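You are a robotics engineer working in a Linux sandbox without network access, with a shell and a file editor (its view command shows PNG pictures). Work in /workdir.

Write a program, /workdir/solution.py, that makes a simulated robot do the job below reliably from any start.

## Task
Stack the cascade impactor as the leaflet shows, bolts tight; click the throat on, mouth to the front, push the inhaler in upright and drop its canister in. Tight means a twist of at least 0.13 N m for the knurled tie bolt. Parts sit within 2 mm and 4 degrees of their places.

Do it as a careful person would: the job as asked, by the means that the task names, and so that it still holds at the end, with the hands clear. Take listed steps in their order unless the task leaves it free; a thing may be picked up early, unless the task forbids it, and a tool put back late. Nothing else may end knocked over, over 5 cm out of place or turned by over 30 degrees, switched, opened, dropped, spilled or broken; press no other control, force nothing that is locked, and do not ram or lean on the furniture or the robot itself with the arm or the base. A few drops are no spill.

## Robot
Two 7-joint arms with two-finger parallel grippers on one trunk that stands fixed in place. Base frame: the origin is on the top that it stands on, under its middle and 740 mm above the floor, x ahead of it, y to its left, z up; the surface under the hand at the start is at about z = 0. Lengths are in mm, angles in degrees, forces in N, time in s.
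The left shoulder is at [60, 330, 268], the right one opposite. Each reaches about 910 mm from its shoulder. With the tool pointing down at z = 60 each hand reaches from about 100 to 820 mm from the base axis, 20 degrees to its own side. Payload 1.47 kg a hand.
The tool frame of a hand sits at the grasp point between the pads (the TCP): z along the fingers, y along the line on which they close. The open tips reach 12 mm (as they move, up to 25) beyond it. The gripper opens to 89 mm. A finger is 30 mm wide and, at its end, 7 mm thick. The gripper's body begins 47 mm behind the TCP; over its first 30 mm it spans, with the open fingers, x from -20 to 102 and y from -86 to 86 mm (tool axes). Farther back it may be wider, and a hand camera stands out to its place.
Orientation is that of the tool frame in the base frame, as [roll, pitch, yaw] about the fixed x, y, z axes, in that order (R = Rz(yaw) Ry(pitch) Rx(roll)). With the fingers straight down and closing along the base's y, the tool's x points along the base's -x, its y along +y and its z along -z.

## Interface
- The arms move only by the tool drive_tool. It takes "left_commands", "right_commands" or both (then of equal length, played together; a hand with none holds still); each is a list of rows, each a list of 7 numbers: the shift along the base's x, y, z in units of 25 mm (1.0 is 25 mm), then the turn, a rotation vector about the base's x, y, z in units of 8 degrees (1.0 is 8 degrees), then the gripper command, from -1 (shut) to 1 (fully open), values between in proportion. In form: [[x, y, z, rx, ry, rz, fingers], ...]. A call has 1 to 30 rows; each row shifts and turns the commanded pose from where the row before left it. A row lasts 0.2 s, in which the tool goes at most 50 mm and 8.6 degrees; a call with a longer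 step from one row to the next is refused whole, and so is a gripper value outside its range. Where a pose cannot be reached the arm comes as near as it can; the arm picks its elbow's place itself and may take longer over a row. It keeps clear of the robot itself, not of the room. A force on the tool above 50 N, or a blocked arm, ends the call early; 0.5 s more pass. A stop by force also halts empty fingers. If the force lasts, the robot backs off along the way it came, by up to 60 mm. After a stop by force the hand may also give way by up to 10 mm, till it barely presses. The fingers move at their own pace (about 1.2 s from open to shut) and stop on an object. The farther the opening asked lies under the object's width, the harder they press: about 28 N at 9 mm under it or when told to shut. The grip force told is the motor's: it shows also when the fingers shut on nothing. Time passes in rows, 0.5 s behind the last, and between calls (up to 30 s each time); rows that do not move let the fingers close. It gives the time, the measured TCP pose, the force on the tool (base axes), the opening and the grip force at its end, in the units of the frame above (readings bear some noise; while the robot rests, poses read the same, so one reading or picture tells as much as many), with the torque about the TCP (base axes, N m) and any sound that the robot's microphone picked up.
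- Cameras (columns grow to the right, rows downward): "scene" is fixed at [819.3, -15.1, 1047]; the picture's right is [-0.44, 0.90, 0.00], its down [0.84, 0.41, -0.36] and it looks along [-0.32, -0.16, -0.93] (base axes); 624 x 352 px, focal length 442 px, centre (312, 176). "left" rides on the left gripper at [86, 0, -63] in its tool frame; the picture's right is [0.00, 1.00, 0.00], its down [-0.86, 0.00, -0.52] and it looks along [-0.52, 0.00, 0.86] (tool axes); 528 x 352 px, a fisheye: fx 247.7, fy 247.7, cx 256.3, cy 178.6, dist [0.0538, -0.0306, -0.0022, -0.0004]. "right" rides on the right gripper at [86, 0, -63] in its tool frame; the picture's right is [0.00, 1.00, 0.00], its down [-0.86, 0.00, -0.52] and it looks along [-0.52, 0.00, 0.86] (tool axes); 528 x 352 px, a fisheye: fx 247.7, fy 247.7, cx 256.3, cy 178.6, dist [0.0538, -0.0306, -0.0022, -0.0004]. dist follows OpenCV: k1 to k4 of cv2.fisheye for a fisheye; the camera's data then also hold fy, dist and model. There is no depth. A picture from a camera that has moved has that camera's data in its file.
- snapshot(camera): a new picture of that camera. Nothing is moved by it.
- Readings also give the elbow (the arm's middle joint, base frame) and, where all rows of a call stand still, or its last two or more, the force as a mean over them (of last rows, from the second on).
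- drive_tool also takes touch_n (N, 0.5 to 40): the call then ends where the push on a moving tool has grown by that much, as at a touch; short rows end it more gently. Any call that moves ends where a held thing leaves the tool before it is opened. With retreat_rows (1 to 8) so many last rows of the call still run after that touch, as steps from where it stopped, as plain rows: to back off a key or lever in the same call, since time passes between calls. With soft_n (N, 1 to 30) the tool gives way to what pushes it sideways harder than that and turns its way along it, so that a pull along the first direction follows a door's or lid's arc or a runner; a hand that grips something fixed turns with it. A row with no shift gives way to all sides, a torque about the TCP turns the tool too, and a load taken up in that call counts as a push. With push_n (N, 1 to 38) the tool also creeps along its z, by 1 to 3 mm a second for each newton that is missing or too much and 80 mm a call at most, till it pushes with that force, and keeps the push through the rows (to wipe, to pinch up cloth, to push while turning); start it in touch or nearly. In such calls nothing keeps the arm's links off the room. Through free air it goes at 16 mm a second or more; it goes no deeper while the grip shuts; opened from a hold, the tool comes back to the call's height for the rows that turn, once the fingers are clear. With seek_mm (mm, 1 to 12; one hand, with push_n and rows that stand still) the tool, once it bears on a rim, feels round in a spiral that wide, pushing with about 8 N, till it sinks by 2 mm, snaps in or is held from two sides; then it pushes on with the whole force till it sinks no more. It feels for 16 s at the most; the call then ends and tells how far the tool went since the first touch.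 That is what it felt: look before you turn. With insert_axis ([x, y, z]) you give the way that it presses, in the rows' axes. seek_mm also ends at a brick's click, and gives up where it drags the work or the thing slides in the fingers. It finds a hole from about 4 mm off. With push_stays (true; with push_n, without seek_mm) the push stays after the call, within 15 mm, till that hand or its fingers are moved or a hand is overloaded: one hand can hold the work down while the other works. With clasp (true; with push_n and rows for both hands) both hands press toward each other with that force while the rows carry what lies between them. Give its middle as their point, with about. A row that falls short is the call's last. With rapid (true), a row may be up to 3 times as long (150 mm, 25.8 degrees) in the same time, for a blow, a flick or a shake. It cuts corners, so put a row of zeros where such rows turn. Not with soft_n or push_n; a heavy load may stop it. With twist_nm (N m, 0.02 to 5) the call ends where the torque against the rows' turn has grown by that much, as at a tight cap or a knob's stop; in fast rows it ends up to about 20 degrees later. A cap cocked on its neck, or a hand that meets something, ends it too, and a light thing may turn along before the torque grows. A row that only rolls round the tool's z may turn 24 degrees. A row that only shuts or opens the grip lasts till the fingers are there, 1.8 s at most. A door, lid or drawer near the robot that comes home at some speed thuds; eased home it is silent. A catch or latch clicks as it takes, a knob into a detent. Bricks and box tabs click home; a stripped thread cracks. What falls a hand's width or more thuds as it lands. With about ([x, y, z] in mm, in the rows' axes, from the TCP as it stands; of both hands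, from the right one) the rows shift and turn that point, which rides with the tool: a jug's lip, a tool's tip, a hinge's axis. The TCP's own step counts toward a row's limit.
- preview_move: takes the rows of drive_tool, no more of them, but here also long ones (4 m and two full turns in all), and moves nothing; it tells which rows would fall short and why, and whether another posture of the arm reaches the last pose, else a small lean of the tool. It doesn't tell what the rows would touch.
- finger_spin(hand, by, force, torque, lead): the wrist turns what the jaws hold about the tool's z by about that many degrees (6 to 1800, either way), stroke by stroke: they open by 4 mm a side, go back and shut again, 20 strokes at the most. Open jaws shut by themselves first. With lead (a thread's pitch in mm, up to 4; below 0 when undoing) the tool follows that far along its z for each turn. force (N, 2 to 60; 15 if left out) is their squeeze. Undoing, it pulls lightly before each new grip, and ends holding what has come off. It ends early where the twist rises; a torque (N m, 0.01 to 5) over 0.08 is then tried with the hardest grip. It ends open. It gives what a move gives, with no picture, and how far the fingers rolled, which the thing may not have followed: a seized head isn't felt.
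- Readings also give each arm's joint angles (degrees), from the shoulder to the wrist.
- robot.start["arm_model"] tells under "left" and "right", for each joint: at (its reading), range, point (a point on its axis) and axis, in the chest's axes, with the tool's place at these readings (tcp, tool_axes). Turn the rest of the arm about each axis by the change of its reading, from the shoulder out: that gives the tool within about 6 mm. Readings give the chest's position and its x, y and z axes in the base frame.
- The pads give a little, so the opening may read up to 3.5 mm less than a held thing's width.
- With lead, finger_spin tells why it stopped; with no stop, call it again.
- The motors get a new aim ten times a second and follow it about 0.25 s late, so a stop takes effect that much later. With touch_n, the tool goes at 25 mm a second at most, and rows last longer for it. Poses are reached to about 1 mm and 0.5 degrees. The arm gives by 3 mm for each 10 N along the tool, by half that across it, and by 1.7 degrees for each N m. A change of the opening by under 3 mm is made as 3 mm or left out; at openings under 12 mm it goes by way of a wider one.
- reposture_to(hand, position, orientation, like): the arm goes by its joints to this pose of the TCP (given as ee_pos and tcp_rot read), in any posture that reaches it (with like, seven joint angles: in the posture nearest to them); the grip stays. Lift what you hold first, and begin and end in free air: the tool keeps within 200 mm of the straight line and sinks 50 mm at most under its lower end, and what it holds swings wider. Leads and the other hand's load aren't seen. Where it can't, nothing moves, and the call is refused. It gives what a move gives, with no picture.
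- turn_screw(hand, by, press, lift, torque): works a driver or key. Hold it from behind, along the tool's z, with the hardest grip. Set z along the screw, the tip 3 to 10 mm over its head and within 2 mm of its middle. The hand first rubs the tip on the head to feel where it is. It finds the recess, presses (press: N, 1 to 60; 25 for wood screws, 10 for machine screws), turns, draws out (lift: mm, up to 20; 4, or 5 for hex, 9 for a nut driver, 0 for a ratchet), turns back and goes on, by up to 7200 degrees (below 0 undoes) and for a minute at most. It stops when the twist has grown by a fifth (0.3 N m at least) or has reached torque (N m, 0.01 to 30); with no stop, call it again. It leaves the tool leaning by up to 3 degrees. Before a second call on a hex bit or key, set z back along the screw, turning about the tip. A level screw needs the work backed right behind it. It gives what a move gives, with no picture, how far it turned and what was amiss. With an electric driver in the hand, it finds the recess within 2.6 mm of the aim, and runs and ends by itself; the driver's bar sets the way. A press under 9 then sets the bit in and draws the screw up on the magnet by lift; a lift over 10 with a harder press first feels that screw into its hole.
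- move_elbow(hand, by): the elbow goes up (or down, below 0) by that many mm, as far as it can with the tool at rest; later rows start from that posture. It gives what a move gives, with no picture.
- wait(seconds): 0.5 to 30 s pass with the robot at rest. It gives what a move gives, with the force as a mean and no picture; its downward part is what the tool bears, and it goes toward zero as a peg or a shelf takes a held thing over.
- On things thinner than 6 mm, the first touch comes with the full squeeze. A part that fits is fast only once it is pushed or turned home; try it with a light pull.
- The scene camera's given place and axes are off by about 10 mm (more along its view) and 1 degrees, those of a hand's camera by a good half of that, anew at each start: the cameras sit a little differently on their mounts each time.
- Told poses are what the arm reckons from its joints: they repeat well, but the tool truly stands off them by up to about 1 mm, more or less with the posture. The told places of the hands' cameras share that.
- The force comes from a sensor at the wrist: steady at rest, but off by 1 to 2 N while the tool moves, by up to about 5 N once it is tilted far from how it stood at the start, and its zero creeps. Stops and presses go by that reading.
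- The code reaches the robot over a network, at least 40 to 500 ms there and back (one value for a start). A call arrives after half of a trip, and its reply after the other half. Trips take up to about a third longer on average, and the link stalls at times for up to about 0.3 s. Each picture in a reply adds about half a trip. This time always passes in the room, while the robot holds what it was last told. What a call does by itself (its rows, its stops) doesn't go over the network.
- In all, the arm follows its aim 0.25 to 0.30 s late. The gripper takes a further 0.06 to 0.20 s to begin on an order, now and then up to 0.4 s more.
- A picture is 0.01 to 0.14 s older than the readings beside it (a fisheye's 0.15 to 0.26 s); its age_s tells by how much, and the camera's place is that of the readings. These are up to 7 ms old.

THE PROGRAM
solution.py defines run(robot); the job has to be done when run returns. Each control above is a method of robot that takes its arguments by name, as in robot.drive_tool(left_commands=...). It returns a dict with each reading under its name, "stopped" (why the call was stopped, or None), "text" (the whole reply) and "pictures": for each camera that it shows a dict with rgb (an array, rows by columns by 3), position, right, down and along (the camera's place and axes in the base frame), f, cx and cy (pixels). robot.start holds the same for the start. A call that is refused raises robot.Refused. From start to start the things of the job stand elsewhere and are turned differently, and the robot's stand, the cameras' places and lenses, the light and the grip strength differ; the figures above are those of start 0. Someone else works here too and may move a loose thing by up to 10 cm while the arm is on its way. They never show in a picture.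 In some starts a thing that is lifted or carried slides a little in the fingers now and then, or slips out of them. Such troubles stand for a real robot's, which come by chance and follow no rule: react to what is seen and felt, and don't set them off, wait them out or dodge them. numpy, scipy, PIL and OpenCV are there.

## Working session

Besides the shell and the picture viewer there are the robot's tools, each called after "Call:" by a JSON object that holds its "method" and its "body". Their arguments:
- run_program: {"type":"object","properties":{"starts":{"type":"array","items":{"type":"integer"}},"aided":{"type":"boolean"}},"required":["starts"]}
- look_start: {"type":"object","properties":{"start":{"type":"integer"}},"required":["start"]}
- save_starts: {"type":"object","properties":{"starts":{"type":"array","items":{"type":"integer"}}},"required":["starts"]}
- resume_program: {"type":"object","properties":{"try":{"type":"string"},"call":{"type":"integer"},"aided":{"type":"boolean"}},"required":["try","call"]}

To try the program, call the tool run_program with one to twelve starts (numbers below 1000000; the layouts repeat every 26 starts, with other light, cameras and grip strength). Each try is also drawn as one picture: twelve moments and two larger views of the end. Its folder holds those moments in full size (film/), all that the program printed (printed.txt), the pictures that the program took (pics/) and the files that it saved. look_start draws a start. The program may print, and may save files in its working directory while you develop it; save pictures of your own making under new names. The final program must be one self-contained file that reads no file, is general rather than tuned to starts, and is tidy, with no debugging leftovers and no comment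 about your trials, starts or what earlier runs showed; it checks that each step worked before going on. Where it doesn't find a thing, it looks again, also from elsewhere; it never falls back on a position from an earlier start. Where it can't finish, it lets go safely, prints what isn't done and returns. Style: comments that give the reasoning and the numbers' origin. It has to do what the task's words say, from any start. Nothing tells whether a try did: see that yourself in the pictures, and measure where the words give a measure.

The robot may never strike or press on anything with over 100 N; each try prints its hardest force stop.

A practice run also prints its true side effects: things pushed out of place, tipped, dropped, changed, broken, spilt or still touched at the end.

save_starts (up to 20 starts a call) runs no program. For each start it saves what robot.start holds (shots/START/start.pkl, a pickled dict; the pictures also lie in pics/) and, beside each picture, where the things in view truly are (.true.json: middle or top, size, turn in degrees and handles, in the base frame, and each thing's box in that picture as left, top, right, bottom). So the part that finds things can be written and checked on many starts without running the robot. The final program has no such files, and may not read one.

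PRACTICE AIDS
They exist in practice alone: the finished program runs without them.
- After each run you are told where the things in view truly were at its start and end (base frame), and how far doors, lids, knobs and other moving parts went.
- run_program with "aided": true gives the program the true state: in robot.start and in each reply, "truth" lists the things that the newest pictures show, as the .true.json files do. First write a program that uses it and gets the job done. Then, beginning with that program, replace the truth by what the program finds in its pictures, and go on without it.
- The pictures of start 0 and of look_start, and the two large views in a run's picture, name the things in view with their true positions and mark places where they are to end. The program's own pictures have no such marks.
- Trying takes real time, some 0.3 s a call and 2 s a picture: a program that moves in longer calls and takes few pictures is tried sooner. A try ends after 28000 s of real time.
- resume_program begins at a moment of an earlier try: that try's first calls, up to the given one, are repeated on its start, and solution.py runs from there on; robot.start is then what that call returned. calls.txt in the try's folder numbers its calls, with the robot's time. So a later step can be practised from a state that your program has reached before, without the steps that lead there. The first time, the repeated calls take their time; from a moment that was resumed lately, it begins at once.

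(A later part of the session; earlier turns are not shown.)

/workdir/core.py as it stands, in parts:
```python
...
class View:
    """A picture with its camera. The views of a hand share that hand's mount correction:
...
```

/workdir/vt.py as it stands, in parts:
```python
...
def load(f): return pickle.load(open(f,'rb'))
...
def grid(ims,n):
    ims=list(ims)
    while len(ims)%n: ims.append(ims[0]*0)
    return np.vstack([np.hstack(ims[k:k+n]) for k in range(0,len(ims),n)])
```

```bash
cd /workdir && cat src/c_view.py src/d_find.py && cat t1.py
```

```text
# ---------------------------------------------------------------------------
# Pictures, and fitting shapes to them
# ---------------------------------------------------------------------------

class View:
    """A picture with its camera. The views of a hand share that hand's mount correction:
    a shift and a turn in the camera's own axes."""

    def __init__(self, picture, mount=None, opening=None):
        self.rgb = picture["rgb"].astype(np.float32)
        self.tone = np.sqrt(self.rgb + 4)  # evens out the grain between dark and bright
        self.told_eye = np.array(picture["position"], float)
        self.told_axes = np.array([picture[key] for key in ("right", "down", "along")], float)
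        self.focal = np.array([picture["f"], picture.get("fy", picture["f"])])
        self.centre = np.array([picture["cx"], picture["cy"]])
        self.dist = picture.get("dist")
        self.mount = np.zeros(6) if mount is None else mount
        self.clear = np.zeros(self.rgb.shape[:2], np.uint8)
        self.clear[4:-4, 4:-4] = 1
        if opening is not None:
            self.mask_gripper(opening)

    @property
    def eye(self):
        return self.told_eye + self.mount[:3] @ self.told_axes

    @property
    def axes(self):
        return turn(self.mount[3:]).T @ self.told_axes

    def lens(self, rays):
        """Pixels of rays that are given in the camera's axes."""
        if self.dist is None:
            scale = 1 / np.maximum(rays[..., 2], 1e-6)
        else:
            off = np.maximum(np.hypot(rays[..., 0], rays[..., 1]), 1e-9)
            angle = np.minimum(np.arctan2(off, rays[..., 2]), 1.5)
            scale = angle * np.polyval([*self.dist[::-1], 1], angle * angle) / off
        return self.centre + self.focal * rays[..., :2] * scale[..., None]

    def pixels(self, points):
        return self.lens((points - self.eye) @ self.axes.T)

    def mask_gripper(self, opening):
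        """Leaves out the lens's dark rim and what the gripper covers."""
        rows, columns = np.indices(self.clear.shape)
        self.clear[np.hypot(columns - self.centre[0], rows - self.centre[1]) > 250] = 0
        tip, inner = tip_reach(opening), opening / 2
        boxes = [((-20, 20), (-90, 90), (-60, -44))]
        for side in (-1, 1):
            boxes += [((-15, 15), (side * inner, side * (inner + 8)), (tip - 40, tip + 1)),
                      ((-9, 9), (side * inner, side * (inner + 16)), (tip - 40, tip - 8)),
                      ((-17, 17), (side * inner, side * (inner + 22)), (-50, tip - 31)),
                      ((-17, 17), (side * inner, side * 75), (-50, tip - 52))]
        for box in boxes:
            corners = np.stack(np.meshgrid(*(np.linspace(*span, 5) for span in box)), -1)
            rays = (corners.reshape(-1, 3) - CAMERA_PLACE) @ CAMERA_AXES.T - self.mount[:3]
            pixels = self.lens(rays @ turn(self.mount[3:]))
            cv2.fillConvexPoly(self.clear, cv2.convexHull(np.int32(pixels)), 0)

    def sample(self, image, pixels, method=cv2.INTER_LINEAR):
        grid = np.float32(pixels if pixels.ndim == 3 else pixels[None])
        if not grid.size:
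            return np.zeros(pixels.shape[:-1] + image.shape[2:], image.dtype)
        values = cv2.remap(image, grid, None, method)
        return values if pixels.ndim == 3 else values[0]

    def shows(self, points):
        return self.sample(self.clear, self.pixels(points), cv2.INTER_NEAREST) > 0

    def colours(self, points):
        """The colours at those of the points that are in the picture."""
        return self.sample(self.rgb, self.pixels(points[self.shows(points)]))

    def edge_offsets(self, pixels, normals, reach):
        """How far along each normal the likeliest edge lies, in pixels; NaN where none does."""
        steps = np.arange(-reach - 1.5, reach + 1.6, 0.25)
        across = pixels[:, None] + normals[:, None] * steps[:, None]
        along = (normals[:, ::-1] * [-1, 1])[:, None]
        profile = sum(self.sample(self.tone, across + k * along, cv2.INTER_CUBIC)
                      for k in (-1, 0, 1)) / 3
        slope = np.linalg.norm(profile[:, 4:] - profile[:, :-4], axis=2)
        before, here, after, steps = slope[:, :-2], slope[:, 1:-1], slope[:, 2:], steps[3:-3]
        peak = (here >= before) & (here > after) & (here > 0.35)  # above the grain
        merit = peak * np.sqrt(here) * np.exp(-(steps / reach) ** 2)
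        best = np.arange(len(pixels)), merit.argmax(axis=1)
        bend = np.minimum(before[best] - 2 * here[best] + after[best], -1e-6)
        offsets = steps[best[1]] + 0.125 * (before[best] - after[best]) / bend
        return np.where(merit[best] > 0, offsets, np.nan)

    def misses(self, thing, reach, screens=()):
        """For each shown edge point of a thing: the point, how far the picture's edge lies from
        it in pixels, and by how many pixels it would go that way per mm of motion."""
        points, directions = thing.edges_for(self, screens)
        pixels = self.pixels(points)
        motion = np.stack([self.pixels(points + 0.1 * axis) - pixels for axis in np.eye(3)], 2) * 10
        along = np.einsum("npk,nk->np", motion, directions)
        normals = along[:, ::-1] * [-1, 1] / (np.linalg.norm(along, axis=1, keepdims=True) + 1e-9)
        return (points, self.edge_offsets(pixels, normals, reach),
                np.einsum("npk,np->nk", motion, normals))


# Where a hand's camera is meant to sit, in the tool's frame (from the robot's data).
CAMERA_PLACE = np.array([86.0, 0.0, -63.0])
CAMERA_AXES = np.array([[0, 1, 0], [-0.8544, 0, -0.5196], [-0.5196, 0, 0.8544]])

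# Freedoms of a fit: rows of a shift (mm) and a turn (degrees) about the thing's place.
SLIDE = np.eye(6)[[0, 1]]
SLIDE_AND_TURN = np.eye(6)[[0, 1, 5]]


def fit(views, loose, reaches=(4, 3, 2, 1.5), screens=(), mount=None):
    """Moves things till their edges lie on the pictures' edges. loose pairs each thing with its
    freedoms; a mount, if given, is corrected along with them. Each round looks for edges within
    the next reach (pixels) and solves with weights that let stray edges count for little."""
    starts = np.cumsum([6] + [len(freedoms) for _, freedoms in loose])
    for reach in reaches:
        rows, wanted = [], []
        for view in views:
            for (thing, freedoms), start in zip(loose, starts):
                points, offsets, pull = view.misses(thing, reach, screens)
                row = np.zeros((len(points), starts[-1]))
                twist = np.radians(np.cross(points - thing.place, pull))
                row[:, start:start + len(freedoms)] = np.hstack([pull, twist]) @ freedoms.T
                if mount is not None:
                    row[:, :3] = -pull @ view.axes.T
                    row[:, 3:6] = -np.radians(np.cross(points - view.eye, pull)) @ view.axes.T
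                rows.append(row[np.isfinite(offsets)])
                wanted.append(offsets[np.isfinite(offsets)])
        rows, wanted, step = np.vstack(rows), np.concatenate(wanted), np.zeros(starts[-1])
        for _ in range(12):
            weighted = rows.T / (1 + ((wanted - rows @ step) / (0.25 * reach)) ** 2)
            step = np.linalg.solve(weighted @ rows + 0.1 * np.eye(len(step)), weighted @ wanted)
        if mount is not None:
            mount += step[:6]
        for (thing, freedoms), start in zip(loose, starts):
            motion = step[start:start + len(freedoms)] @ freedoms
            thing.place = thing.place + motion[:3]
            thing.axes = turn(motion[3:]) @ thing.axes


def agreement(views, thing, screens=()):
    """The share of a thing's edges that the pictures bear out to within a pixel."""
    offsets = np.concatenate([view.misses(thing, 1.5, screens)[1] for view in views])
    return np.sum(np.abs(offsets) < 1) / max(len(offsets), 12)


# ---------------------------------------------------------------------------
# Finding things
# ---------------------------------------------------------------------------

class Map:
    """A square of the table as seen from above; rows run along y, columns along x."""

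    def __init__(self, middle, size, cell):
        self.cell = cell
        span = np.arange(-size / 2, size / 2, cell)
        self.xy = np.stack(np.meshgrid(middle[0] + span, middle[1] + span), -1)

    def paint(self, view, image, z):
        """A picture laid onto the level plane at z, and where it shows that plane."""
        pixels = view.pixels(np.dstack([self.xy, np.full(self.xy.shape[:2], z)]))
        return view.sample(image, pixels), np.float32(view.sample(view.clear, pixels) > 0)

    def stencil(self, radius):
        span = np.arange(-(radius // self.cell), radius // self.cell + 1) * self.cell
        return np.meshgrid(span, span)

    def peak(self, scores):
        cell = np.unravel_index(scores.argmax(), scores.shape)
        return float(scores[cell]), self.xy[cell]

    def near(self, place, radius):
        return np.linalg.norm(self.xy - place[:2], axis=2) < radius


def mean_under(image, stencil):
    return cv2.filter2D(image, -1, np.float32(stencil / np.abs(stencil).sum()),
                        borderType=cv2.BORDER_CONSTANT)


def find_plates(view):
    """The two boards and the base, roughly: dark rectangles of known sizes on the lighter table,
    the base with its yellow label. Returns (score, thing) for each; 1 would be flawless."""
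    table = Map((400, -50), 1300, 4)
    rgb, shown = table.paint(view, view.rgb, BOARD_TOP)
    light = np.log(rgb[..., 1] + 8)
    bright = np.percentile(light[shown > 0], 85)
    pale = np.clip((light - bright + 0.7) / 0.25, -1, 1) * shown  # a board is a third as bright
    red, green, blue = cv2.split(rgb + 8)
    yellow = np.clip((np.minimum(red / 1.15, green) / blue - 1.6) * 2, 0, 1) * (red > green) * shown

    def search(depth, width, yaws, band, labelled):
        x, y = table.stencil(math.hypot(depth, width) / 2 + band)
        scores = []
        for yaw in yaws:
            cos, sin, _ = heading(yaw)
            ahead, aside = x * cos + y * sin, np.abs(y * cos - x * sin)
            outside = np.maximum(np.abs(ahead) - depth / 2, aside - width / 2)
            score = mean_under(pale, np.sign(outside) * (np.abs(outside) < band))
            if labelled:
                label = (np.abs(ahead - 36.5) < 6) & (aside < 25)
                score = 0.7 * score + 0.5 * mean_under(yellow, label)
            scores.append(score)
        return np.max(scores, axis=0), np.take(yaws, np.argmax(scores, axis=0))

    def take(scores, yaws, shape):
        score, xy = table.peak(np.where(free, scores, -1))
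        free[table.near(xy, 170)] = False
        return score, Thing(shape, at_height(xy, 0), yaws[table.near(xy, 1)][0])

    free = np.ones(shown.shape, bool)
    squares = search(BOARD_SIZE, BOARD_SIZE, np.arange(-45, 45, 3), 16, False)
    boards = [take(*squares, BOARD) for _ in range(2)]
    return boards + [take(*search(90, 130, np.arange(-180, 180, 6), 12, True), BASE)]

from core import *
import pickle,json,time
np.set_printoptions(precision=2,suppress=True,linewidth=150)
for s in range(26):
    d=pickle.load(open(f'shots/{s}/start.pkl','rb')); T=json.load(open(f'shots/{s}/pics/000_scene.true.json'))['things']
    b=[t for t in T if 'base' in t['name']][0]; r=[t for t in T if 'red' in t['name']][0]
    t0=time.time(); R=find_plates(View(d['pictures']['scene']))
    print(s,[(round(k,2),t.place[:2].tolist(),round(t.yaw)) for k,t in R],'err',(R[2][1].place-(np.array(b['centre'])+11*heading(b['yaw']-90)))[:2].round(),round(R[2][1].yaw-b['yaw']+90),'%.1fs'%(time.time()-t0))
p=d['pictures']['left']; print({k:v for k,v in p.items() if k!='rgb'})
```

```bash
cd /workdir && cat lib0.py && cat main.py && ls runs runs/016* && ls shots/0 shots/0/pics
```

```text
import numpy as np, cv2, pickle, math
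from scipy.spatial.transform import Rotation as Rot
np.set_printoptions(precision=2,suppress=True,linewidth=150)
def R_of(rpy): return Rot.from_euler('xyz',rpy,degrees=True).as_matrix()
def rpy_of(R): return Rot.from_matrix(R).as_euler('xyz',degrees=True).tolist()
def Rz(a): return Rot.from_euler('z',a,degrees=True).as_matrix()
def Ry(a): return Rot.from_euler('y',a,degrees=True).as_matrix()
def Rx(a): return Rot.from_euler('x',a,degrees=True).as_matrix()
DOWN=R_of([180,0,180])
CAM=np.array([86,0,-63.])
def ori(yaw,pitch=0): return Rz(yaw)@Ry(-pitch)@DOWN
def gcmd(w): return float(np.clip(2*w/88.8-1,-1,1))
class Bot:
    def __init__(s,robot):
        s.r=robot; s.last=robot.start; s.n=0
        s.G={h:(1.0 if s.last[h+'_opening']>85 else -1.0 if s.last[h+'_grip_force']>10 else gcmd(s.last[h+'_opening'])) for h in ('left','right')}
    def pos(s,h): return np.array(s.last[h+'_ee_pos'])
    def rot(s,h): return R_of(s.last[h+'_tcp_rot'])
    def F(s,h): return np.array(s.last[h+'_force'])
    def yaw(s,h):
        sg=1 if h=='left' else -1; p=s.pos(h); R=s.rot(h)
        y=math.degrees(math.atan2(R[1,1],R[0,1]))-90
        g=sg*s.last[h+'_joint angles'][6]+math.degrees(math.atan2(p[1]-330*sg,p[0]-60))+180
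        return y+360*round((g-y)/360)
    def send(s,h,rows,**kw):
        for i in range(0,len(rows),30):
            s.last=s.r.drive_tool(**{h+'_commands':[[float(v) for v in r] for r in rows[i:i+30]]},**kw)
            if s.last['stopped']: print('STOP',s.last['stopped']); break
        return s.last
    def move(s,h,p,yaw=None,pitch=0,g=None,step=40,astep=8,hold=0,**kw):
        p=np.array(p,float); R0=s.rot(h); y0=s.yaw(h); yaw=y0 if yaw is None else yaw
        if g is not None: s.G[h]=g
        d=p-s.pos(h); L0=Rz(-y0)@R0; rv=Rot.from_matrix(ori(0,pitch)@L0.T).as_rotvec()
        n=max(1,math.ceil(np.linalg.norm(d)/step),math.ceil(math.hypot(np.degrees(np.linalg.norm(rv)),yaw-y0)/astep))
        Rs=[Rz(y0+(yaw-y0)*i/n)@Rot.from_rotvec(rv*i/n).as_matrix()@L0 for i in range(n+1)]
        rows=[list(d/n/25)+list(np.degrees(Rot.from_matrix(Rs[i+1]@Rs[i].T).as_rotvec())/8)+[s.G[h]] for i in range(n)]+[[0]*6+[s.G[h]]]*hold
        return s.send(h,rows,**kw)
    def shift(s,h,d,step=40,hold=0,**kw):
        d=np.array(d,float); n=max(1,math.ceil(np.linalg.norm(d)/step))
        return s.send(h,[list(d/n/25)+[0,0,0,s.G[h]]]*n+[[0]*6+[s.G[h]]]*hold,**kw)
    def grip(s,h,w,n=2):
        s.G[h]=gcmd(w); return s.send(h,[[0]*6+[s.G[h]]]*n)
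    def snap(s,c,name=None):
        r=s.r.snapshot(camera=c); p=r['pictures'][c]
        if name:
            d=dict(p)
            if c!='scene': d.update(tcp=s.pos(c),R=s.rot(c),opening=s.last[c+'_opening'],hand=c)
            pickle.dump(d,open(name+'.pkl','wb'))
        return p
    def st(s,h,t=''):
        L=s.last; print(t,'t',L['clock'],h,L[h+'_ee_pos'],L[h+'_tcp_rot'],'F',L[h+'_force'],'M',L[h+'_ft_torque'],'op',L[h+'_opening'],L[h+'_grip_force'],{k:v for k,v in L.items() if 'sound' in k or 'hear' in k})
    def over(s,h,p,yaw,pitch=0,z=200):
        q=s.pos(h); z=max(z,p[2])
        if q[2]<z-5: s.shift(h,[0,0,z-q[2]])
        s.move(h,[p[0],p[1],z],yaw,pitch)
        if z>p[2]: s.move(h,p,yaw,pitch)
def look(b,h,T,dist,yaw,pitch,name,off=0,z=200):
    # pitch: tilt of the line of sight from straight down
    R=ori(yaw,pitch-31.3+off)
    al=Rz(yaw)@Ry(-pitch)@np.array([0,0,-1.])
    p=np.array(T)-al*dist-R@CAM
    b.over(h,p,yaw,pitch-31.3+off,z); b.shift(h,[0,0,0])
    print(name,p.round(),b.pos(h)-p,b.last[h+'_joint angles'])
    b.snap(h,name)
def tip(w): return float(np.interp(w,[0,10,20,28,36,54,70,89],[24.4,25,25.2,25.1,24.4,22.1,18.7,12.3]))
def fine(b,h,p,yaw,pitch=0):
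    b.move(h,p,yaw,pitch)
    for _ in range(2):
        e=np.array(p)-b.pos(h)
        if np.abs(e).max()<.45: break
        b.shift(h,e)
def pick(b,h,xy,yaw,w,ztip,zsafe,name=None,pitch=0,extra=14):
    z=ztip+tip(w)
    b.G[h]=gcmd(w+extra)
    b.over(h,[*xy,z+70],yaw,pitch,z=zsafe)
    if name: b.snap(h,name+'_pre')
    fine(b,h,[*xy,z+25],yaw,pitch)
    b.shift(h,[0,0,z-b.pos(h)[2]],step=5,touch_n=6)
    b.grip(h,0); b.st(h,'grip '+str(name)); g=b.pos(h)
    b.shift(h,[0,0,70],step=15); b.st(h,'  lifted')
    if name: b.snap(h,name+'_held')
    return g
def place(b,h,xy,yaw,w,z,zsafe,name=None,pitch=0):
    b.over(h,[*xy,z+30],yaw,pitch,z=zsafe)
    if name: b.snap(h,name+'_over')
    fine(b,h,[*xy,z+10],yaw,pitch)
    b.shift(h,[0,0,-18],step=1.5,touch_n=4); b.st(h,'place '+str(name)); t=b.pos(h)
    b.grip(h,w+10); b.shift(h,[0,0,50],step=20)
    if name: b.snap(h,name+'_done')
    return t
def tr(b,keys=('bolt','base','cone','throat','inhaler','canister')):
    r=b.r.snapshot(camera='scene')
    T=r['truth']; T=T['things'] if isinstance(T,dict) and 'things' in T else T
    print('     ',[(t['name'][:9],t['centre'],t['yaw'],t['tilt']) for t in T if any(k in t['name'] for k in keys) and t['centre'][1]<0])
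def extra(b): return [l for l in b.last['text'].split('\n') if not l.startswith(('left_','right_','chest','clock','left j','right j','stopped in'))]
def moveR(b,h,p,R,step=40,**kw):
    d=np.array(p)-b.pos(h); rv=np.degrees(Rot.from_matrix(R@b.rot(h).T).as_rotvec())
    n=max(1,math.ceil(np.linalg.norm(d)/step),math.ceil(np.linalg.norm(rv)/8))
    return b.send(h,[list(d/n/25)+list(rv/n/8)+[b.G[h]]]*n,**kw)
def lean(phi,t,roll):
    return Rz(phi+180)@Ry(t)@DOWN@Rz(roll)
def run(robot):
    b=Bot(robot); h='right'
    B=np.array((539.8,-100.9)); a=-15; ey=Rz(a)[:,1]; ex=Rz(a)[:,0]; B3=np.array([*B,0]); A=Rz(a)
    p=B3+ex*(48.2+3)+[0,0,40.9+163.2]
    K=('inhaler','throat','base')
    L='left'; b.G[L]=-1
    R=lean(-42,55,90); print(R)
    if R[:,0]@ey<0: R=lean(-42,55,-90)
    T=B3-16*ex+[0,0,183]; q=T-24.4*R[:,2]
    moveR(b,L,(350,150,260),R); b.st(L,'turned'); print(b.last['left_joint angles'])
    fine(b,h,p+ex*22,a+180)
    b.shift(h,p+ex*1-b.pos(h),step=2,hold=2,soft_n=1); b.st(h,'in'); print((b.pos(h)-p)@A,b.F(h)@A)
    moveR(b,L,q-ex*30,R); b.st(L,'pre'); print(b.pos(L)-(q-ex*30),b.last['left_joint angles']); b.snap(L,'L_pre')
    b.shift(L,ex*32,step=2,touch_n=2.5); b.st(L,'at'); print((b.pos(L)-q)@A); b.snap(L,'L_at'); q0=b.pos(L); tr(b,K)
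    if np.linalg.norm(b.pos(L)-q)>15: return
    for k in range(14):
        b.last=robot.drive_tool(right_commands=[list(map(float,-ex*1.2/25))+[0,0,0,-1]]+[[0]*6+[-1]]*2,left_commands=[list(map(float,ex*1.2/25))+[0,0,0,-1]]+[[0]*6+[-1]]*2)
        print(k,'R',(b.pos(h)-p)@A,b.F(h)@A,b.last['right_tcp_rot'],'L',(b.pos(L)-q0)@A,b.F(L)@A,b.last.get('heard'),b.last['stopped'])
        if b.last.get('heard') or b.F(h)@ex>27: break
    tr(b,K); b.snap(L,'L_in')
    b.last=robot.drive_tool(right_commands=[list(map(float,ex*1.2*(k)/25/4))+[0,0,0,-1]]*4,left_commands=[list(map(float,-ex*1.2*(k)/25/4))+[0,0,0,-1]]*4)
    print('back R',(b.pos(h)-p)@A,b.F(h)@A,'L',(b.pos(L)-q0)@A,b.F(L)@A)
    b.grip(h,42,1); b.shift(h,[0,0,62],step=10); b.shift(L,-60*ex+60*ey); tr(b)
    q=B3+ex*23.6+[0,0,193]; b.G[h]=1
    b.move(h,q+[0,0,60],a+270); b.snap(h,'sq_over')
runs:
003_start0
004_start0
005_start0
006_start0
007_start0
008_start0
009_start0
010_start0
011_start0
012_start0
013_start0
014_start0
015_start0
016_start0

runs/016_start0:
L_at.pkl
L_in.pkl
L_pre.pkl
calls.txt
film
film.png
pics
printed.txt
solution.py
sq_over.pkl
shots/0:
pics
start.pkl

shots/0/pics:
000_left.json
000_left.png
000_left.true.json
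000_right.json
000_right.png
000_right.true.json
000_scene.json
000_scene.png
000_scene.true.json
```

View /workdir/start0/pics/000_scene.png

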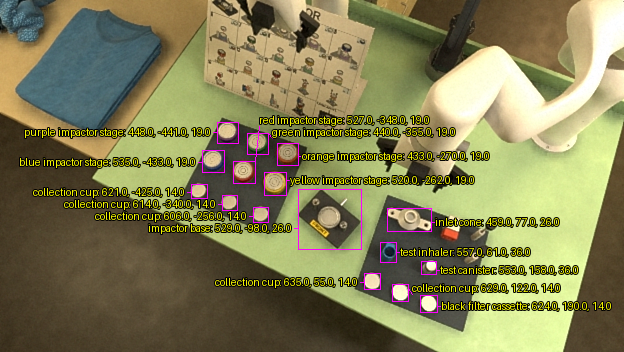

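```bash
cd /workdir && cat shots/0/pics/000_scene.true.json | python3 -c "
import json,sys
d=json.load(sys.stdin)
print({k:v for k,v in d.items() if k!='things'})
for t in d['things']: print(t)
" ; cat vt.py; ls runs/005_start0 runs/006_start0 runs/007_start0 runs/008_start0 runs/010_start0 runs/013_start0 runs/015_start0 | tr '\n' ' '; ls v | head -50
```

```text
{'time_s': 0.0}
{'name': 'impactor base', 'centre': [529.0, -98.0, 26.0], 'size': [130.0, 112.0, 52.0], 'yaw': 75.0, 'tilt': 0, 'foot_top_z': [0.0, 52.0], 'box': [298, 189, 361, 249]}
{'name': 'black filter cassette', 'centre': [624.0, 190.0, 14.0], 'size': [36.0, 36.0, 12.0], 'yaw': 95.0, 'tilt': 0, 'foot_top_z': [8.0, 20.0], 'box': [420, 295, 437, 312]}
{'name': 'purple impactor stage', 'centre': [448.0, -441.0, 19.0], 'size': [54.0, 54.0, 22.0], 'yaw': 95.0, 'tilt': 0, 'foot_top_z': [8.0, 31.0], 'box': [217, 122, 238, 143]}
{'name': 'collection cup', 'centre': [629.0, 122.0, 14.0], 'size': [36.0, 36.0, 12.0], 'yaw': 95.0, 'tilt': 0, 'foot_top_z': [8.0, 20.0], 'box': [392, 284, 408, 301]}
{'name': 'blue impactor stage', 'centre': [535.0, -433.0, 19.0], 'size': [54.0, 54.0, 22.0], 'yaw': 95.0, 'tilt': 0, 'foot_top_z': [8.0, 31.0], 'box': [202, 150, 224, 172]}
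{'name': 'collection cup', 'centre': [635.0, 55.0, 14.0], 'size': [36.0, 36.0, 12.0], 'yaw': 95.0, 'tilt': 0, 'foot_top_z': [8.0, 20.0], 'box': [364, 273, 380, 289]}
{'name': 'green impactor stage', 'centre': [440.0, -355.0, 19.0], 'size': [54.0, 54.0, 22.0], 'yaw': 95.0, 'tilt': 0, 'foot_top_z': [8.0, 31.0], 'box': [247, 133, 268, 154]}
{'name': 'collection cup', 'centre': [606.0, -256.0, 14.0], 'size': [36.0, 36.0, 12.0], 'yaw': 95.0, 'tilt': 0, 'foot_top_z': [8.0, 20.0], 'box': [253, 207, 268, 222]}
{'name': 'yellow impactor stage', 'centre': [520.0, -262.0, 19.0], 'size': [54.0, 54.0, 22.0], 'yaw': 95.0, 'tilt': 0, 'foot_top_z': [8.0, 31.0], 'box': [264, 172, 286, 195]}
{'name': 'collection cup', 'centre': [614.0, -340.0, 14.0], 'size': [36.0, 36.0, 12.0], 'yaw': 95.0, 'tilt': 0, 'foot_top_z': [8.0, 20.0], 'box': [222, 195, 237, 210]}
{'name': 'orange impactor stage', 'centre': [433.0, -270.0, 19.0], 'size': [54.0, 54.0, 22.0], 'yaw': 95.0, 'tilt': 0, 'foot_top_z': [8.0, 31.0], 'box': [277, 143, 298, 165]}
{'name': 'collection cup', 'centre': [621.0, -425.0, 14.0], 'size': [36.0, 36.0, 12.0], 'yaw': 95.0, 'tilt': 0, 'foot_top_z': [8.0, 20.0], 'box': [191, 184, 207, 198]}
{'name': 'red impactor stage', 'centre': [527.0, -348.0, 19.0], 'size': [54.0, 54.0, 22.0], 'yaw': 95.0, 'tilt': 0, 'foot_top_z': [8.0, 31.0], 'box': [233, 161, 255, 183]}
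{'name': 'inlet cone', 'centre': [459.0, 77.0, 26.0], 'size': [108.0, 54.0, 36.0], 'yaw': 95.0, 'tilt': 0, 'foot_top_z': [8.0, 44.0], 'box': [387, 208, 431, 231]}
{'name': 'test inhaler', 'centre': [557.0, 61.0, 36.0], 'size': [29.0, 45.0, 56.0], 'yaw': 95.0, 'tilt': 0, 'foot_top_z': [8.0, 64.0], 'box': [380, 242, 396, 262]}
{'name': 'test canister', 'centre': [553.0, 158.0, 36.0], 'size': [23.0, 23.0, 55.0], 'yaw': 95.0, 'tilt': 0, 'foot_top_z': [8.0, 63.0], 'box': [421, 261, 436, 274]}
import pickle,cv2,numpy as np,sys,glob
def load(f): return pickle.load(open(f,'rb'))
def undist(p,f=400,W=1000,H=800,Rv=None):
    u,v=np.meshgrid(np.arange(W)-W/2,np.arange(H)-H/2)
    d=np.stack([u/f,v/f,np.ones_like(u)],-1)
    if Rv is not None: d=d@Rv.T
    r=np.hypot(d[...,0],d[...,1]); th=np.arctan2(r,d[...,2]); k=p['dist']
    td=th*(1+k[0]*th**2+k[1]*th**4+k[2]*th**6+k[3]*th**8)/np.maximum(r,1e-9)
    return cv2.remap(p['rgb'][:,:,::-1],(p['cx']+p['f']*td*d[...,0]).astype('f4'),(p['cy']+p['fy']*td*d[...,1]).astype('f4'),cv2.INTER_CUBIC)
def big(p,k=3): return cv2.resize(p['rgb'][:,:,::-1],None,fx=k,fy=k,interpolation=cv2.INTER_CUBIC)
def ray(p,u,v):
    x=(np.asarray(u,float)-p['cx'])/p['f']; y=(np.asarray(v,float)-p['cy'])/p.get('fy',p['f'])
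    if 'dist' in p:
        td=np.hypot(x,y); th=td.copy(); k=p['dist']
        for _ in range(20): th=td/(1+k[0]*th**2+k[1]*th**4+k[2]*th**6+k[3]*th**8)
        s=np.sin(th)/np.maximum(td,1e-9); d=np.stack([x*s,y*s,np.cos(th)],-1)
    else:
        d=np.stack([x,y,np.ones_like(x)],-1); d/=np.linalg.norm(d,axis=-1,keepdims=True)
    return d@np.array([p['right'],p['down'],p['along']])
def proj(p,X):
    d=(np.asarray(X,float)-p['position'])@np.array([p['right'],p['down'],p['along']]).T
    if 'dist' in p:
        r=np.hypot(d[...,0],d[...,1]); th=np.arctan2(r,d[...,2]); k=p['dist']
        td=th*(1+k[0]*th**2+k[1]*th**4+k[2]*th**6+k[3]*th**8)/np.maximum(r,1e-9)
    else: td=1/d[...,2]
    return np.stack([p['cx']+p['f']*td*d[...,0],p['cy']+p.get('fy',p['f'])*td*d[...,1]],-1)
def onz(p,u,v,z):
    d=ray(p,u,v); return p['position']+d*((z-p['position'][2])/d[...,2])[...,None]
def tri(obs):
    A=np.zeros((3,3)); b=np.zeros(3)
    for p,u,v in obs:
        d=ray(p,u,v); M=np.eye(3)-np.outer(d,d); A+=M; b+=M@p['position']
    return np.linalg.solve(A,b)
def plane(p,o,a,b,W,H,res):
    u,v=np.meshgrid((np.arange(W)-W/2)*res,(np.arange(H)-H/2)*res)
    q=proj(p,np.array(o)+u[...,None]*np.array(a)+v[...,None]*np.array(b)).astype('f4')
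    return cv2.remap(p['rgb'][:,:,::-1],q[...,0],q[...,1],cv2.INTER_CUBIC)
def grid(ims,n):
    ims=list(ims)
    while len(ims)%n: ims.append(ims[0]*0)
    return np.vstack([np.hstack(ims[k:k+n]) for k in range(0,len(ims),n)])
runs/005_start0: base0.pkl base1.pkl base2.pkl base3.pkl bolt0.pkl bolt1.pkl calls.txt can0.pkl can1.pkl cone0.pkl cone1.pkl cups0.pkl cups1.pkl film film.png inh0.pkl inh1.pkl pics printed.txt solution.py thr0.pkl thr1.pkl  runs/006_start0: base0.pkl base1.pkl base2.pkl base3.pkl bolt0.pkl bolt1.pkl bolt2.pkl calls.txt can0.pkl cone0.pkl cone1.pkl cone2.pkl cup0.pkl cup1.pkl cups0.pkl cups1.pkl film film.png fing0.pkl fing10.pkl fing20.pkl fing28.pkl fing36.pkl fing54.pkl fing70.pkl fing89.pkl inh0.pkl inh1.pkl inh2.pkl lbase0.pkl lbase1.pkl lbase2.pkl lbase3.pkl pics printed.txt solution.py st0.pkl st1.pkl st2.pkl thr0.pkl thr1.pkl thr2.pkl  runs/007_start0: 00filter_done.pkl 00filter_held.pkl 00filter_over.pkl 00filter_pre.pkl 01purple_done.pkl 01purple_held.pkl 01purple_over.pkl 01purple_pre.pkl 02cup_done.pkl 02cup_held.pkl 02cup_over.pkl 02cup_pre.pkl 03blue_done.pkl 03blue_held.pkl 03blue_over.pkl 03blue_pre.pkl 04cup_done.pkl 04cup_held.pkl 04cup_over.pkl 04cup_pre.pkl 05green_done.pkl 05green_held.pkl 05green_over.pkl 05green_pre.pkl 06cup_done.pkl 06cup_held.pkl 06cup_over.pkl 06cup_pre.pkl 07yellow_done.pkl 07yellow_held.pkl 07yellow_over.pkl 07yellow_pre.pkl 08cup_done.pkl 08cup_held.pkl 08cup_over.pkl 08cup_pre.pkl 09orange_done.pkl 09orange_held.pkl 09orange_over.pkl 09orange_pre.pkl 10cup_done.pkl 10cup_held.pkl 10cup_over.pkl 10cup_pre.pkl 11red_done.pkl 11red_held.pkl 11red_over.pkl 11red_pre.pkl 12cone_done.pkl 12cone_held.pkl 12cone_over.pkl 12cone_pre.pkl calls.txt film film.png pics printed.txt solution.py stack0.pkl stack1.pkl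  runs/008_start0: b0_done.pkl b0_down.pkl b0_free.pkl b0_held.pkl b0_in.pkl b0_over.pkl b0_pre.pkl b1_done.pkl b1_down.pkl b1_free.pkl b1_held.pkl b1_in.pkl b1_over.pkl b1_pre.pkl calls.txt film film.png pics printed.txt solution.py  runs/010_start0: calls.txt film film.png pics printed.txt solution.py thr_done.pkl thr_held.pkl thr_over.pkl thr_pre.pkl  runs/013_start0: calls.txt can_done.pkl can_held.pkl can_over.pkl can_pre.pkl film film.png inh_before.pkl inh_held.pkl inh_in.pkl inh_let.pkl inh_over.pkl inh_pre.pkl pics printed.txt solution.py sq_done.pkl sq_down.pkl sq_over.pkl sq_shut.pkl  runs/015_start0: calls.txt film film.png pics printed.txt solution.py sq1.pkl sq2.pkl sq_done.pkl a.png
b.png
leaflet.png
sc0.png
sc1.png
sc2.png
```

```bash
cd /workdir && cat > t2.py <<'E'
from core import *
import pickle, vt
np.set_printoptions(precision=2,suppress=True,linewidth=150)
ML=np.array([-5.54,4.05,1.8,-0.31,-0.45,-0.12]); MR=np.array([4.17,-0.65,-10.58,0.49,0.74,0.09])
ims=[]
for n in ['fing0','fing28','fing54','fing89']:
    p=vt.load(f'runs/006_start0/{n}.pkl'); print(p['hand'],p['opening'],(np.array(p['position'])-p['tcp'])@p['R'], np.array([p['right'],p['down'],p['along']])@p['R'])
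    v=View(p,ML if p['hand']=='left' else MR,p['opening'])
    im=np.clip(p['rgb'][:,:,::-1]*1.5,0,255).astype('u1').copy()
    e=cv2.Canny(v.clear*255,10,20)>0; im[e]=(0,0,255); ims.append(im)
cv2.imwrite('v/a.png',vt.grid(ims,2))
E
python3 t2.py; cat fitdev.py | head -60
```

```text
left 0.0 [ 86.    -0.08 -63.6 ] [[ 0.    1.    0.  ]
 [-0.86  0.   -0.52]
 [-0.52  0.    0.86]]
left 28.0 [ 85.61  -0.53 -62.55] [[ 0.    1.    0.  ]
 [-0.86  0.   -0.52]
 [-0.52  0.    0.86]]
left 54.0 [ 86.29  -0.43 -63.25] [[ 0.    1.   -0.  ]
 [-0.86 -0.   -0.52]
 [-0.52  0.    0.86]]
left 88.8 [ 85.89  -0.68 -62.95] [[ 0.    1.   -0.  ]
 [-0.86  0.   -0.52]
 [-0.52  0.    0.86]]
# development fitter: shape parameters free
import numpy as np, cv2, pickle, math
from scipy.spatial.transform import Rotation as Rot
from scipy.optimize import least_squares
from vt import *
np.set_printoptions(precision=2,suppress=True,linewidth=150)
def Rz(a): return Rot.from_euler('z',a,degrees=True).as_matrix()
def calp(p,c):
    A=np.array([p['right'],p['down'],p['along']]); q=dict(p)
    q['position']=p['position']+np.asarray(c[:3])@A
    B=Rot.from_rotvec(np.radians(c[3:6])).as_matrix().T@A
    q['right'],q['down'],q['along']=B; q['f']=p['f']*(1+c[6]/100); q['fy']=q['f']; q['cx']=p['cx']+c[7]; q['cy']=p['cy']+c[8]; return q
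def circ(x,y,z,r,n=48):
    a=np.arange(n)*2*np.pi/n; c,s=np.cos(a),np.sin(a)
    return np.c_[x+r*c,y+r*s,z+0*a],np.c_[-s,c,0*a]
def seg(a,b,n=10):
    a,b=np.array(a,float),np.array(b,float); t=np.linspace(.1,.9,n)[:,None]
    return a+(b-a)*t,np.tile((b-a)/np.linalg.norm(b-a),(n,1))
def rect(x0,x1,y0,y1,z,n=10):
    C=[(x0,y0,z),(x1,y0,z),(x1,y1,z),(x0,y1,z)]
    return [seg(C[i],C[(i+1)%4],n) for i in range(4)]
def wall(eye,x,y,z0,z1,r,n=8):
    d=eye[:2]-[x,y]; D=np.linalg.norm(d); a=math.atan2(d[1],d[0]); b=math.acos(min(r/D,1))
    return [seg((x+r*math.cos(t),y+r*math.sin(t),z0),(x+r*math.cos(t),y+r*math.sin(t),z1),n) for t in (a-b,a+b)]
def cyl(x,y,z0,z1,r,ri=-1,r1=None):
    r1=r if r1 is None else r1
    def f(P):
        q=np.hypot(P[...,0]-x,P[...,1]-y)
        return (q<r+(r1-r)*(P[...,2]-z0)/(z1-z0)-.05)&(q>ri+.05)&(P[...,2]>z0)&(P[...,2]<z1-.05)
    return f
def box(x0,x1,y0,y1,z0,z1):
    return lambda P:(P[...,0]>x0+.05)&(P[...,0]<x1-.05)&(P[...,1]>y0+.05)&(P[...,1]<y1-.05)&(P[...,2]>z0)&(P[...,2]<z1-.05)
STEPS=np.r_[.3,.6,np.arange(1,12),np.arange(12,130,2.5)]
def samples(p,obj,v):
    fn,pk=obj; x,y,z,a=[v[k] if isinstance(k,str) else k for k in pk]; R=Rz(a); t=np.array([x,y,z])
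    eye=(p['position']-t)@R
    E,S=fn(v,eye); P=np.vstack([e[0] for e in E]); T=np.vstack([e[1] for e in E])
    return P,T,R,t,eye,S
def visible(P,eye,S):
    d=eye-P; d/=np.linalg.norm(d,axis=1,keepdims=True); Q=P[:,None]+d[:,None]*STEPS[:,None]
    h=np.zeros(len(P),bool)
    for s in S: h|=s(Q).any(1)
    return ~h
def okpix(q):
    return (q[:,1]>4)&(q[:,1]<330)&(np.hypot(q[:,0]-256,q[:,1]-178)<255)&~((q[:,1]>215)&(abs(q[:,0]-260)>75))
def measure(p,q,n,rad):
    if 'im' not in p: p['im']=np.sqrt(p['rgb'].astype('f4')+4)
    s=np.arange(-rad-1.5,rad+1.6,.25); xy=(q[:,None]+n[:,None]*s[:,None]).astype('f4'); t=np.c_[-n[:,1],n[:,0]][:,None].astype('f4')
    pr=sum(cv2.remap(p['im'],(xy+k*t)[...,0],(xy+k*t)[...,1],cv2.INTER_CUBIC) for k in (-1,0,1))/3
    g=np.linalg.norm(pr[:,4:]-pr[:,:-4],axis=2); s=s[2:-2]
    pk=(g[:,1:-1]>=g[:,:-2])&(g[:,1:-1]>g[:,2:])&(g[:,1:-1]>.35)
    sc=np.where(pk,np.sqrt(g[:,1:-1])*np.exp(-.5*(s[1:-1]/rad)**2*2),0); i=sc.argmax(1); k=np.arange(len(q))
    a,b,c=g[k,i],g[k,i+1],g[k,i+2]
    return s[i+1]+.125*(a-c)/np.minimum(a-2*b+c,-1e-6),sc[k,i]>0
def cal_of(v,h): return np.array([v.get(h+str(i),0) for i in range(9)])
def fit(pairs,v,free,rads,verbose=True):
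    for rad in rads:
        C=[]
        for p,o in pairs:
            pc=calp(p,cal_of(v,p['hand'])); P,T,R,t,eye,S=samples(pc,o,v)
```

View /workdir/v/a.png

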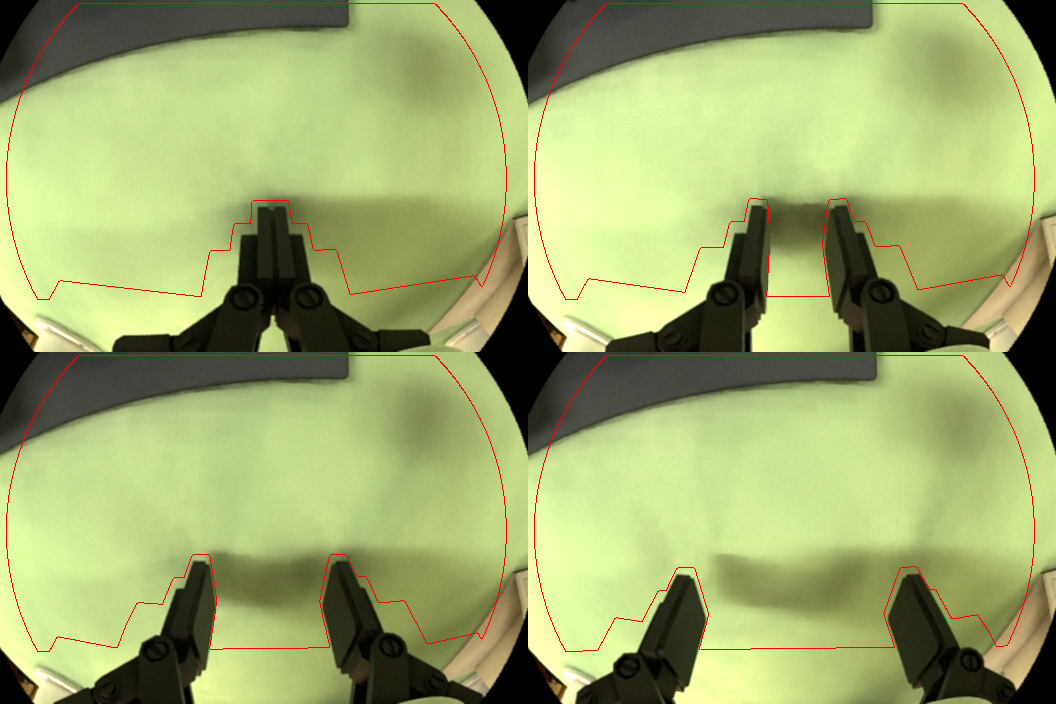

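```bash
cd /workdir && df -h . | tail -1; ls runs/016_start0/pics; head -5 runs/016_start0/calls.txt; tail -3 runs/016_start0/calls.txt; ls runs/005_start0/pics | head -8; head -8 runs/005_start0/calls.txt; python3 - <<'E'
import pickle,json,numpy as np
np.set_printoptions(precision=1,suppress=True,linewidth=150)
for s in range(26):
    d=pickle.load(open(f'shots/{s}/start.pkl','rb'))
    T={}
    for c in ('scene','left','right'):
        for t in json.load(open(f'shots/{s}/pics/000_{c}.true.json'))['things']: T[(t['name'],tuple(t['centre']))]=t
    b=[t for t in T.values() if 'base' in t['name']][0]
    dl=[np.hypot(t['centre'][0]-60,t['centre'][1]-330) for t in T.values()]; dr=[np.hypot(t['centre'][0]-60,t['centre'][1]+330) for t in T.values()]
    p=d['pictures']['left']
    from scipy.spatial.transform import Rotation as Rot
    R=Rot.from_euler('xyz',d['left_tcp_rot'],degrees=True).as_matrix()
    print(s,len(T),b['centre'],b['yaw']-90,'max',round(max(np.minimum(dl,dr))),'min',round(min(np.minimum(dl,dr))),d['chest position'],d['left_ee_pos'],d['right_ee_pos'],(np.array(p['position'])-d['left_ee_pos'])@R,round(p['f']))
print(d.keys())
E
```

```text
/dev/vda        252G  1.7G   80G   3% /
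445_right.json
445_right.png
452_left.json
452_left.png
454_left.json
454_left.png
455_scene.json
455_scene.png
467_scene.json
467_scene.png
468_left.json
468_left.png
473_scene.json
473_scene.png
475_right.json
475_right.png
1 1.5 s drive_tool
2 4.4 s drive_tool
3 5.8 s drive_tool
4 6.1 s snapshot
5 7.5 s drive_tool
416 727.5 s snapshot
417 730.9 s drive_tool
418 731.2 s snapshot
000_left.json
000_left.png
000_right.json
000_right.png
000_scene.json
000_scene.png
005_left.json
005_left.png
1 0.9 s drive_tool
2 2.9 s drive_tool
3 5.1 s drive_tool
4 5.5 s snapshot
5 7.2 s drive_tool
6 9.0 s drive_tool
7 10.8 s drive_tool
8 11.1 s snapshot
0 16 [529.0, -98.0, 26.0] -15.0 max 637 min 378 [0.1, 0.0, 267.9] [461.7, 33.5, 275.0] [337.0, -317.1, 350.3] [ 86.5   0.3 -63.5] 248
1 16 [527.0, -91.0, 26.0] 13.0 max 626 min 371 [-0.1, -0.1, 268.0] [462.4, 23.1, 325.5] [373.8, -273.5, 327.8] [ 86.9  -0.2 -63.2] 248
2 16 [504.0, -92.0, 26.0] -34.0 max 627 min 378 [0.2, -0.0, 268.0] [500.6, 85.4, 313.0] [350.2, -303.1, 339.3] [ 86.1  -0.6 -63. ] 248
3 16 [535.0, -103.0, 26.0] -17.0 max 629 min 386 [-0.1, 0.1, 268.1] [509.9, -3.7, 323.3] [367.7, -280.3, 364.7] [ 86.   -0.2 -63.5] 248
4 16 [517.0, -95.0, 26.0] 1.0 max 618 min 388 [0.1, 0.0, 268.0] [462.8, 6.7, 288.8] [340.6, -312.5, 346.3] [ 86.4  -0.5 -63.6] 248
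5 16 [536.0, -112.0, 26.0] 1.0 max 631 min 380 [-0.2, 0.2, 268.0] [527.1, 84.2, 358.7] [423.5, -360.5, 310.9] [ 86.8   0.  -63.1] 248
6 16 [361.0, -99.0, 26.0] 48.0 max 619 min 253 [-0.1, -0.0, 268.0] [462.3, -21.0, 308.9] [459.5, -421.3, 322.2] [ 86.3   0.2 -63.3] 248
7 16 [493.0, -105.0, 26.0] 12.0 max 637 min 374 [-0.1, 0.0, 267.9] [461.5, 34.1, 243.8] [436.6, -469.4, 282.1] [ 86.9   0.3 -63.2] 248
8 16 [512.0, -120.0, 26.0] 11.0 max 615 min 386 [0.1, 0.2, 268.0] [462.1, 25.2, 325.6] [486.7, -410.4, 296.4] [ 86.7   0.1 -63.2] 248
9 16 [525.0, -78.0, 26.0] 3.0 max 632 min 371 [-0.0, 0.1, 268.0] [462.8, 2.1, 373.6] [368.9, -279.4, 326.8] [ 85.5  -0.1 -63.4] 248
10 16 [535.0, -101.0, 26.0] -10.0 max 632 min 386 [0.0, 0.0, 267.9] [388.8, 48.2, 283.3] [370.0, -277.9, 320.0] [ 85.6  -0.1 -63.3] 248
11 16 [380.0, -105.0, 26.0] 59.0 max 606 min 254 [-0.0, 0.0, 267.8] [461.8, 33.8, 244.1] [385.4, -463.6, 334.0] [ 86.7   0.8 -63. ] 248
12 16 [501.0, -99.0, 26.0] 18.0 max 619 min 391 [0.1, -0.1, 268.1] [462.9, 0.5, 361.2] [401.8, -370.4, 331.4] [ 86.5   0.4 -63.4] 248
13 16 [536.0, -55.0, 26.0] -32.0 max 584 min 393 [-0.2, 0.2, 267.9] [318.3, 33.2, 370.9] [373.1, -272.9, 307.8] [ 86.5   0.4 -63.3] 248
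14 16 [505.0, -99.0, 26.0] 3.0 max 619 min 362 [-0.1, -0.0, 268.1] [500.4, -10.9, 317.2] [364.7, -284.9, 366.8] [ 85.9  -0.2 -63.2] 248
15 16 [522.0, -76.0, 26.0] 7.0 max 632 min 360 [-0.2, 0.1, 268.1] [388.2, 52.0, 320.2] [377.3, -268.1, 316.5] [ 86.3  -0.5 -63.3] 248
16 16 [532.0, -118.0, 26.0] 3.0 max 630 min 393 [-0.1, -0.0, 268.1] [385.9, 67.1, 356.9] [380.5, -374.1, 307.7] [ 85.6   0.1 -63.5] 248
17 16 [520.0, 15.0, 26.0] 14.0 max 595 min 388 [0.3, -0.1, 268.0] [371.7, 123.7, 359.6] [336.1, -202.3, 373.3] [ 86.1  -0.7 -63.2] 248
18 16 [497.0, -129.0, 26.0] 5.0 max 625 min 386 [-0.1, 0.3, 268.0] [389.9, 38.7, 290.9] [421.9, -327.3, 299.3] [ 86.6   0.1 -63. ] 248
19 16 [502.0, -98.0, 26.0] 16.0 max 626 min 372 [-0.1, 0.1, 268.0] [391.0, 29.4, 290.4] [346.8, -306.5, 337.1] [ 86.1  -0.3 -63.2] 248
20 16 [540.0, -72.0, 26.0] 6.0 max 628 min 390 [-0.0, -0.0, 268.0] [388.9, 46.6, 287.2] [408.4, -275.9, 360.3] [ 85.6  -0.2 -63.1] 248
21 16 [501.0, -93.0, 26.0] 18.0 max 615 min 372 [0.1, -0.0, 268.1] [319.5, 25.2, 373.8] [416.5, -329.0, 300.5] [ 87.1   0.2 -63. ] 248
22 16 [496.0, -93.0, 26.0] 9.0 max 618 min 376 [-0.1, 0.1, 268.1] [461.5, 34.9, 243.7] [449.2, -456.6, 278.1] [ 86.5  -0.6 -63.2] 248
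23 16 [537.0, -85.0, 26.0] -3.0 max 617 min 386 [0.1, -0.1, 268.1] [462.1, 30.2, 290.4] [358.4, -292.7, 366.1] [ 86.7  -0.4 -63.4] 248
24 16 [492.0, -114.0, 26.0] 2.0 max 648 min 377 [0.1, -0.0, 267.9] [462.3, 9.3, 311.8] [480.4, -397.5, 285.1] [ 85.6  -0.1 -63.3] 248
25 16 [509.0, -116.0, 26.0] 18.0 max 643 min 391 [0.1, 0.2, 267.9] [316.6, 51.2, 373.8] [402.7, -420.8, 338.9] [ 86.2   0.5 -63.4] 248
dict_keys(['stopped', 'text', 'clock', 'left_ee_pos', 'left_tcp_rot', 'left_force', 'left_ft_torque', 'left_opening', 'left_grip_force', 'left_joint angles', 'left_elbow', 'right_ee_pos', 'right_tcp_rot', 'right_force', 'right_ft_torque', 'right_opening', 'right_grip_force', 'right_joint angles', 'right_elbow', 'chest position', 'chest axes', 'pictures', 'arm_model'])
```

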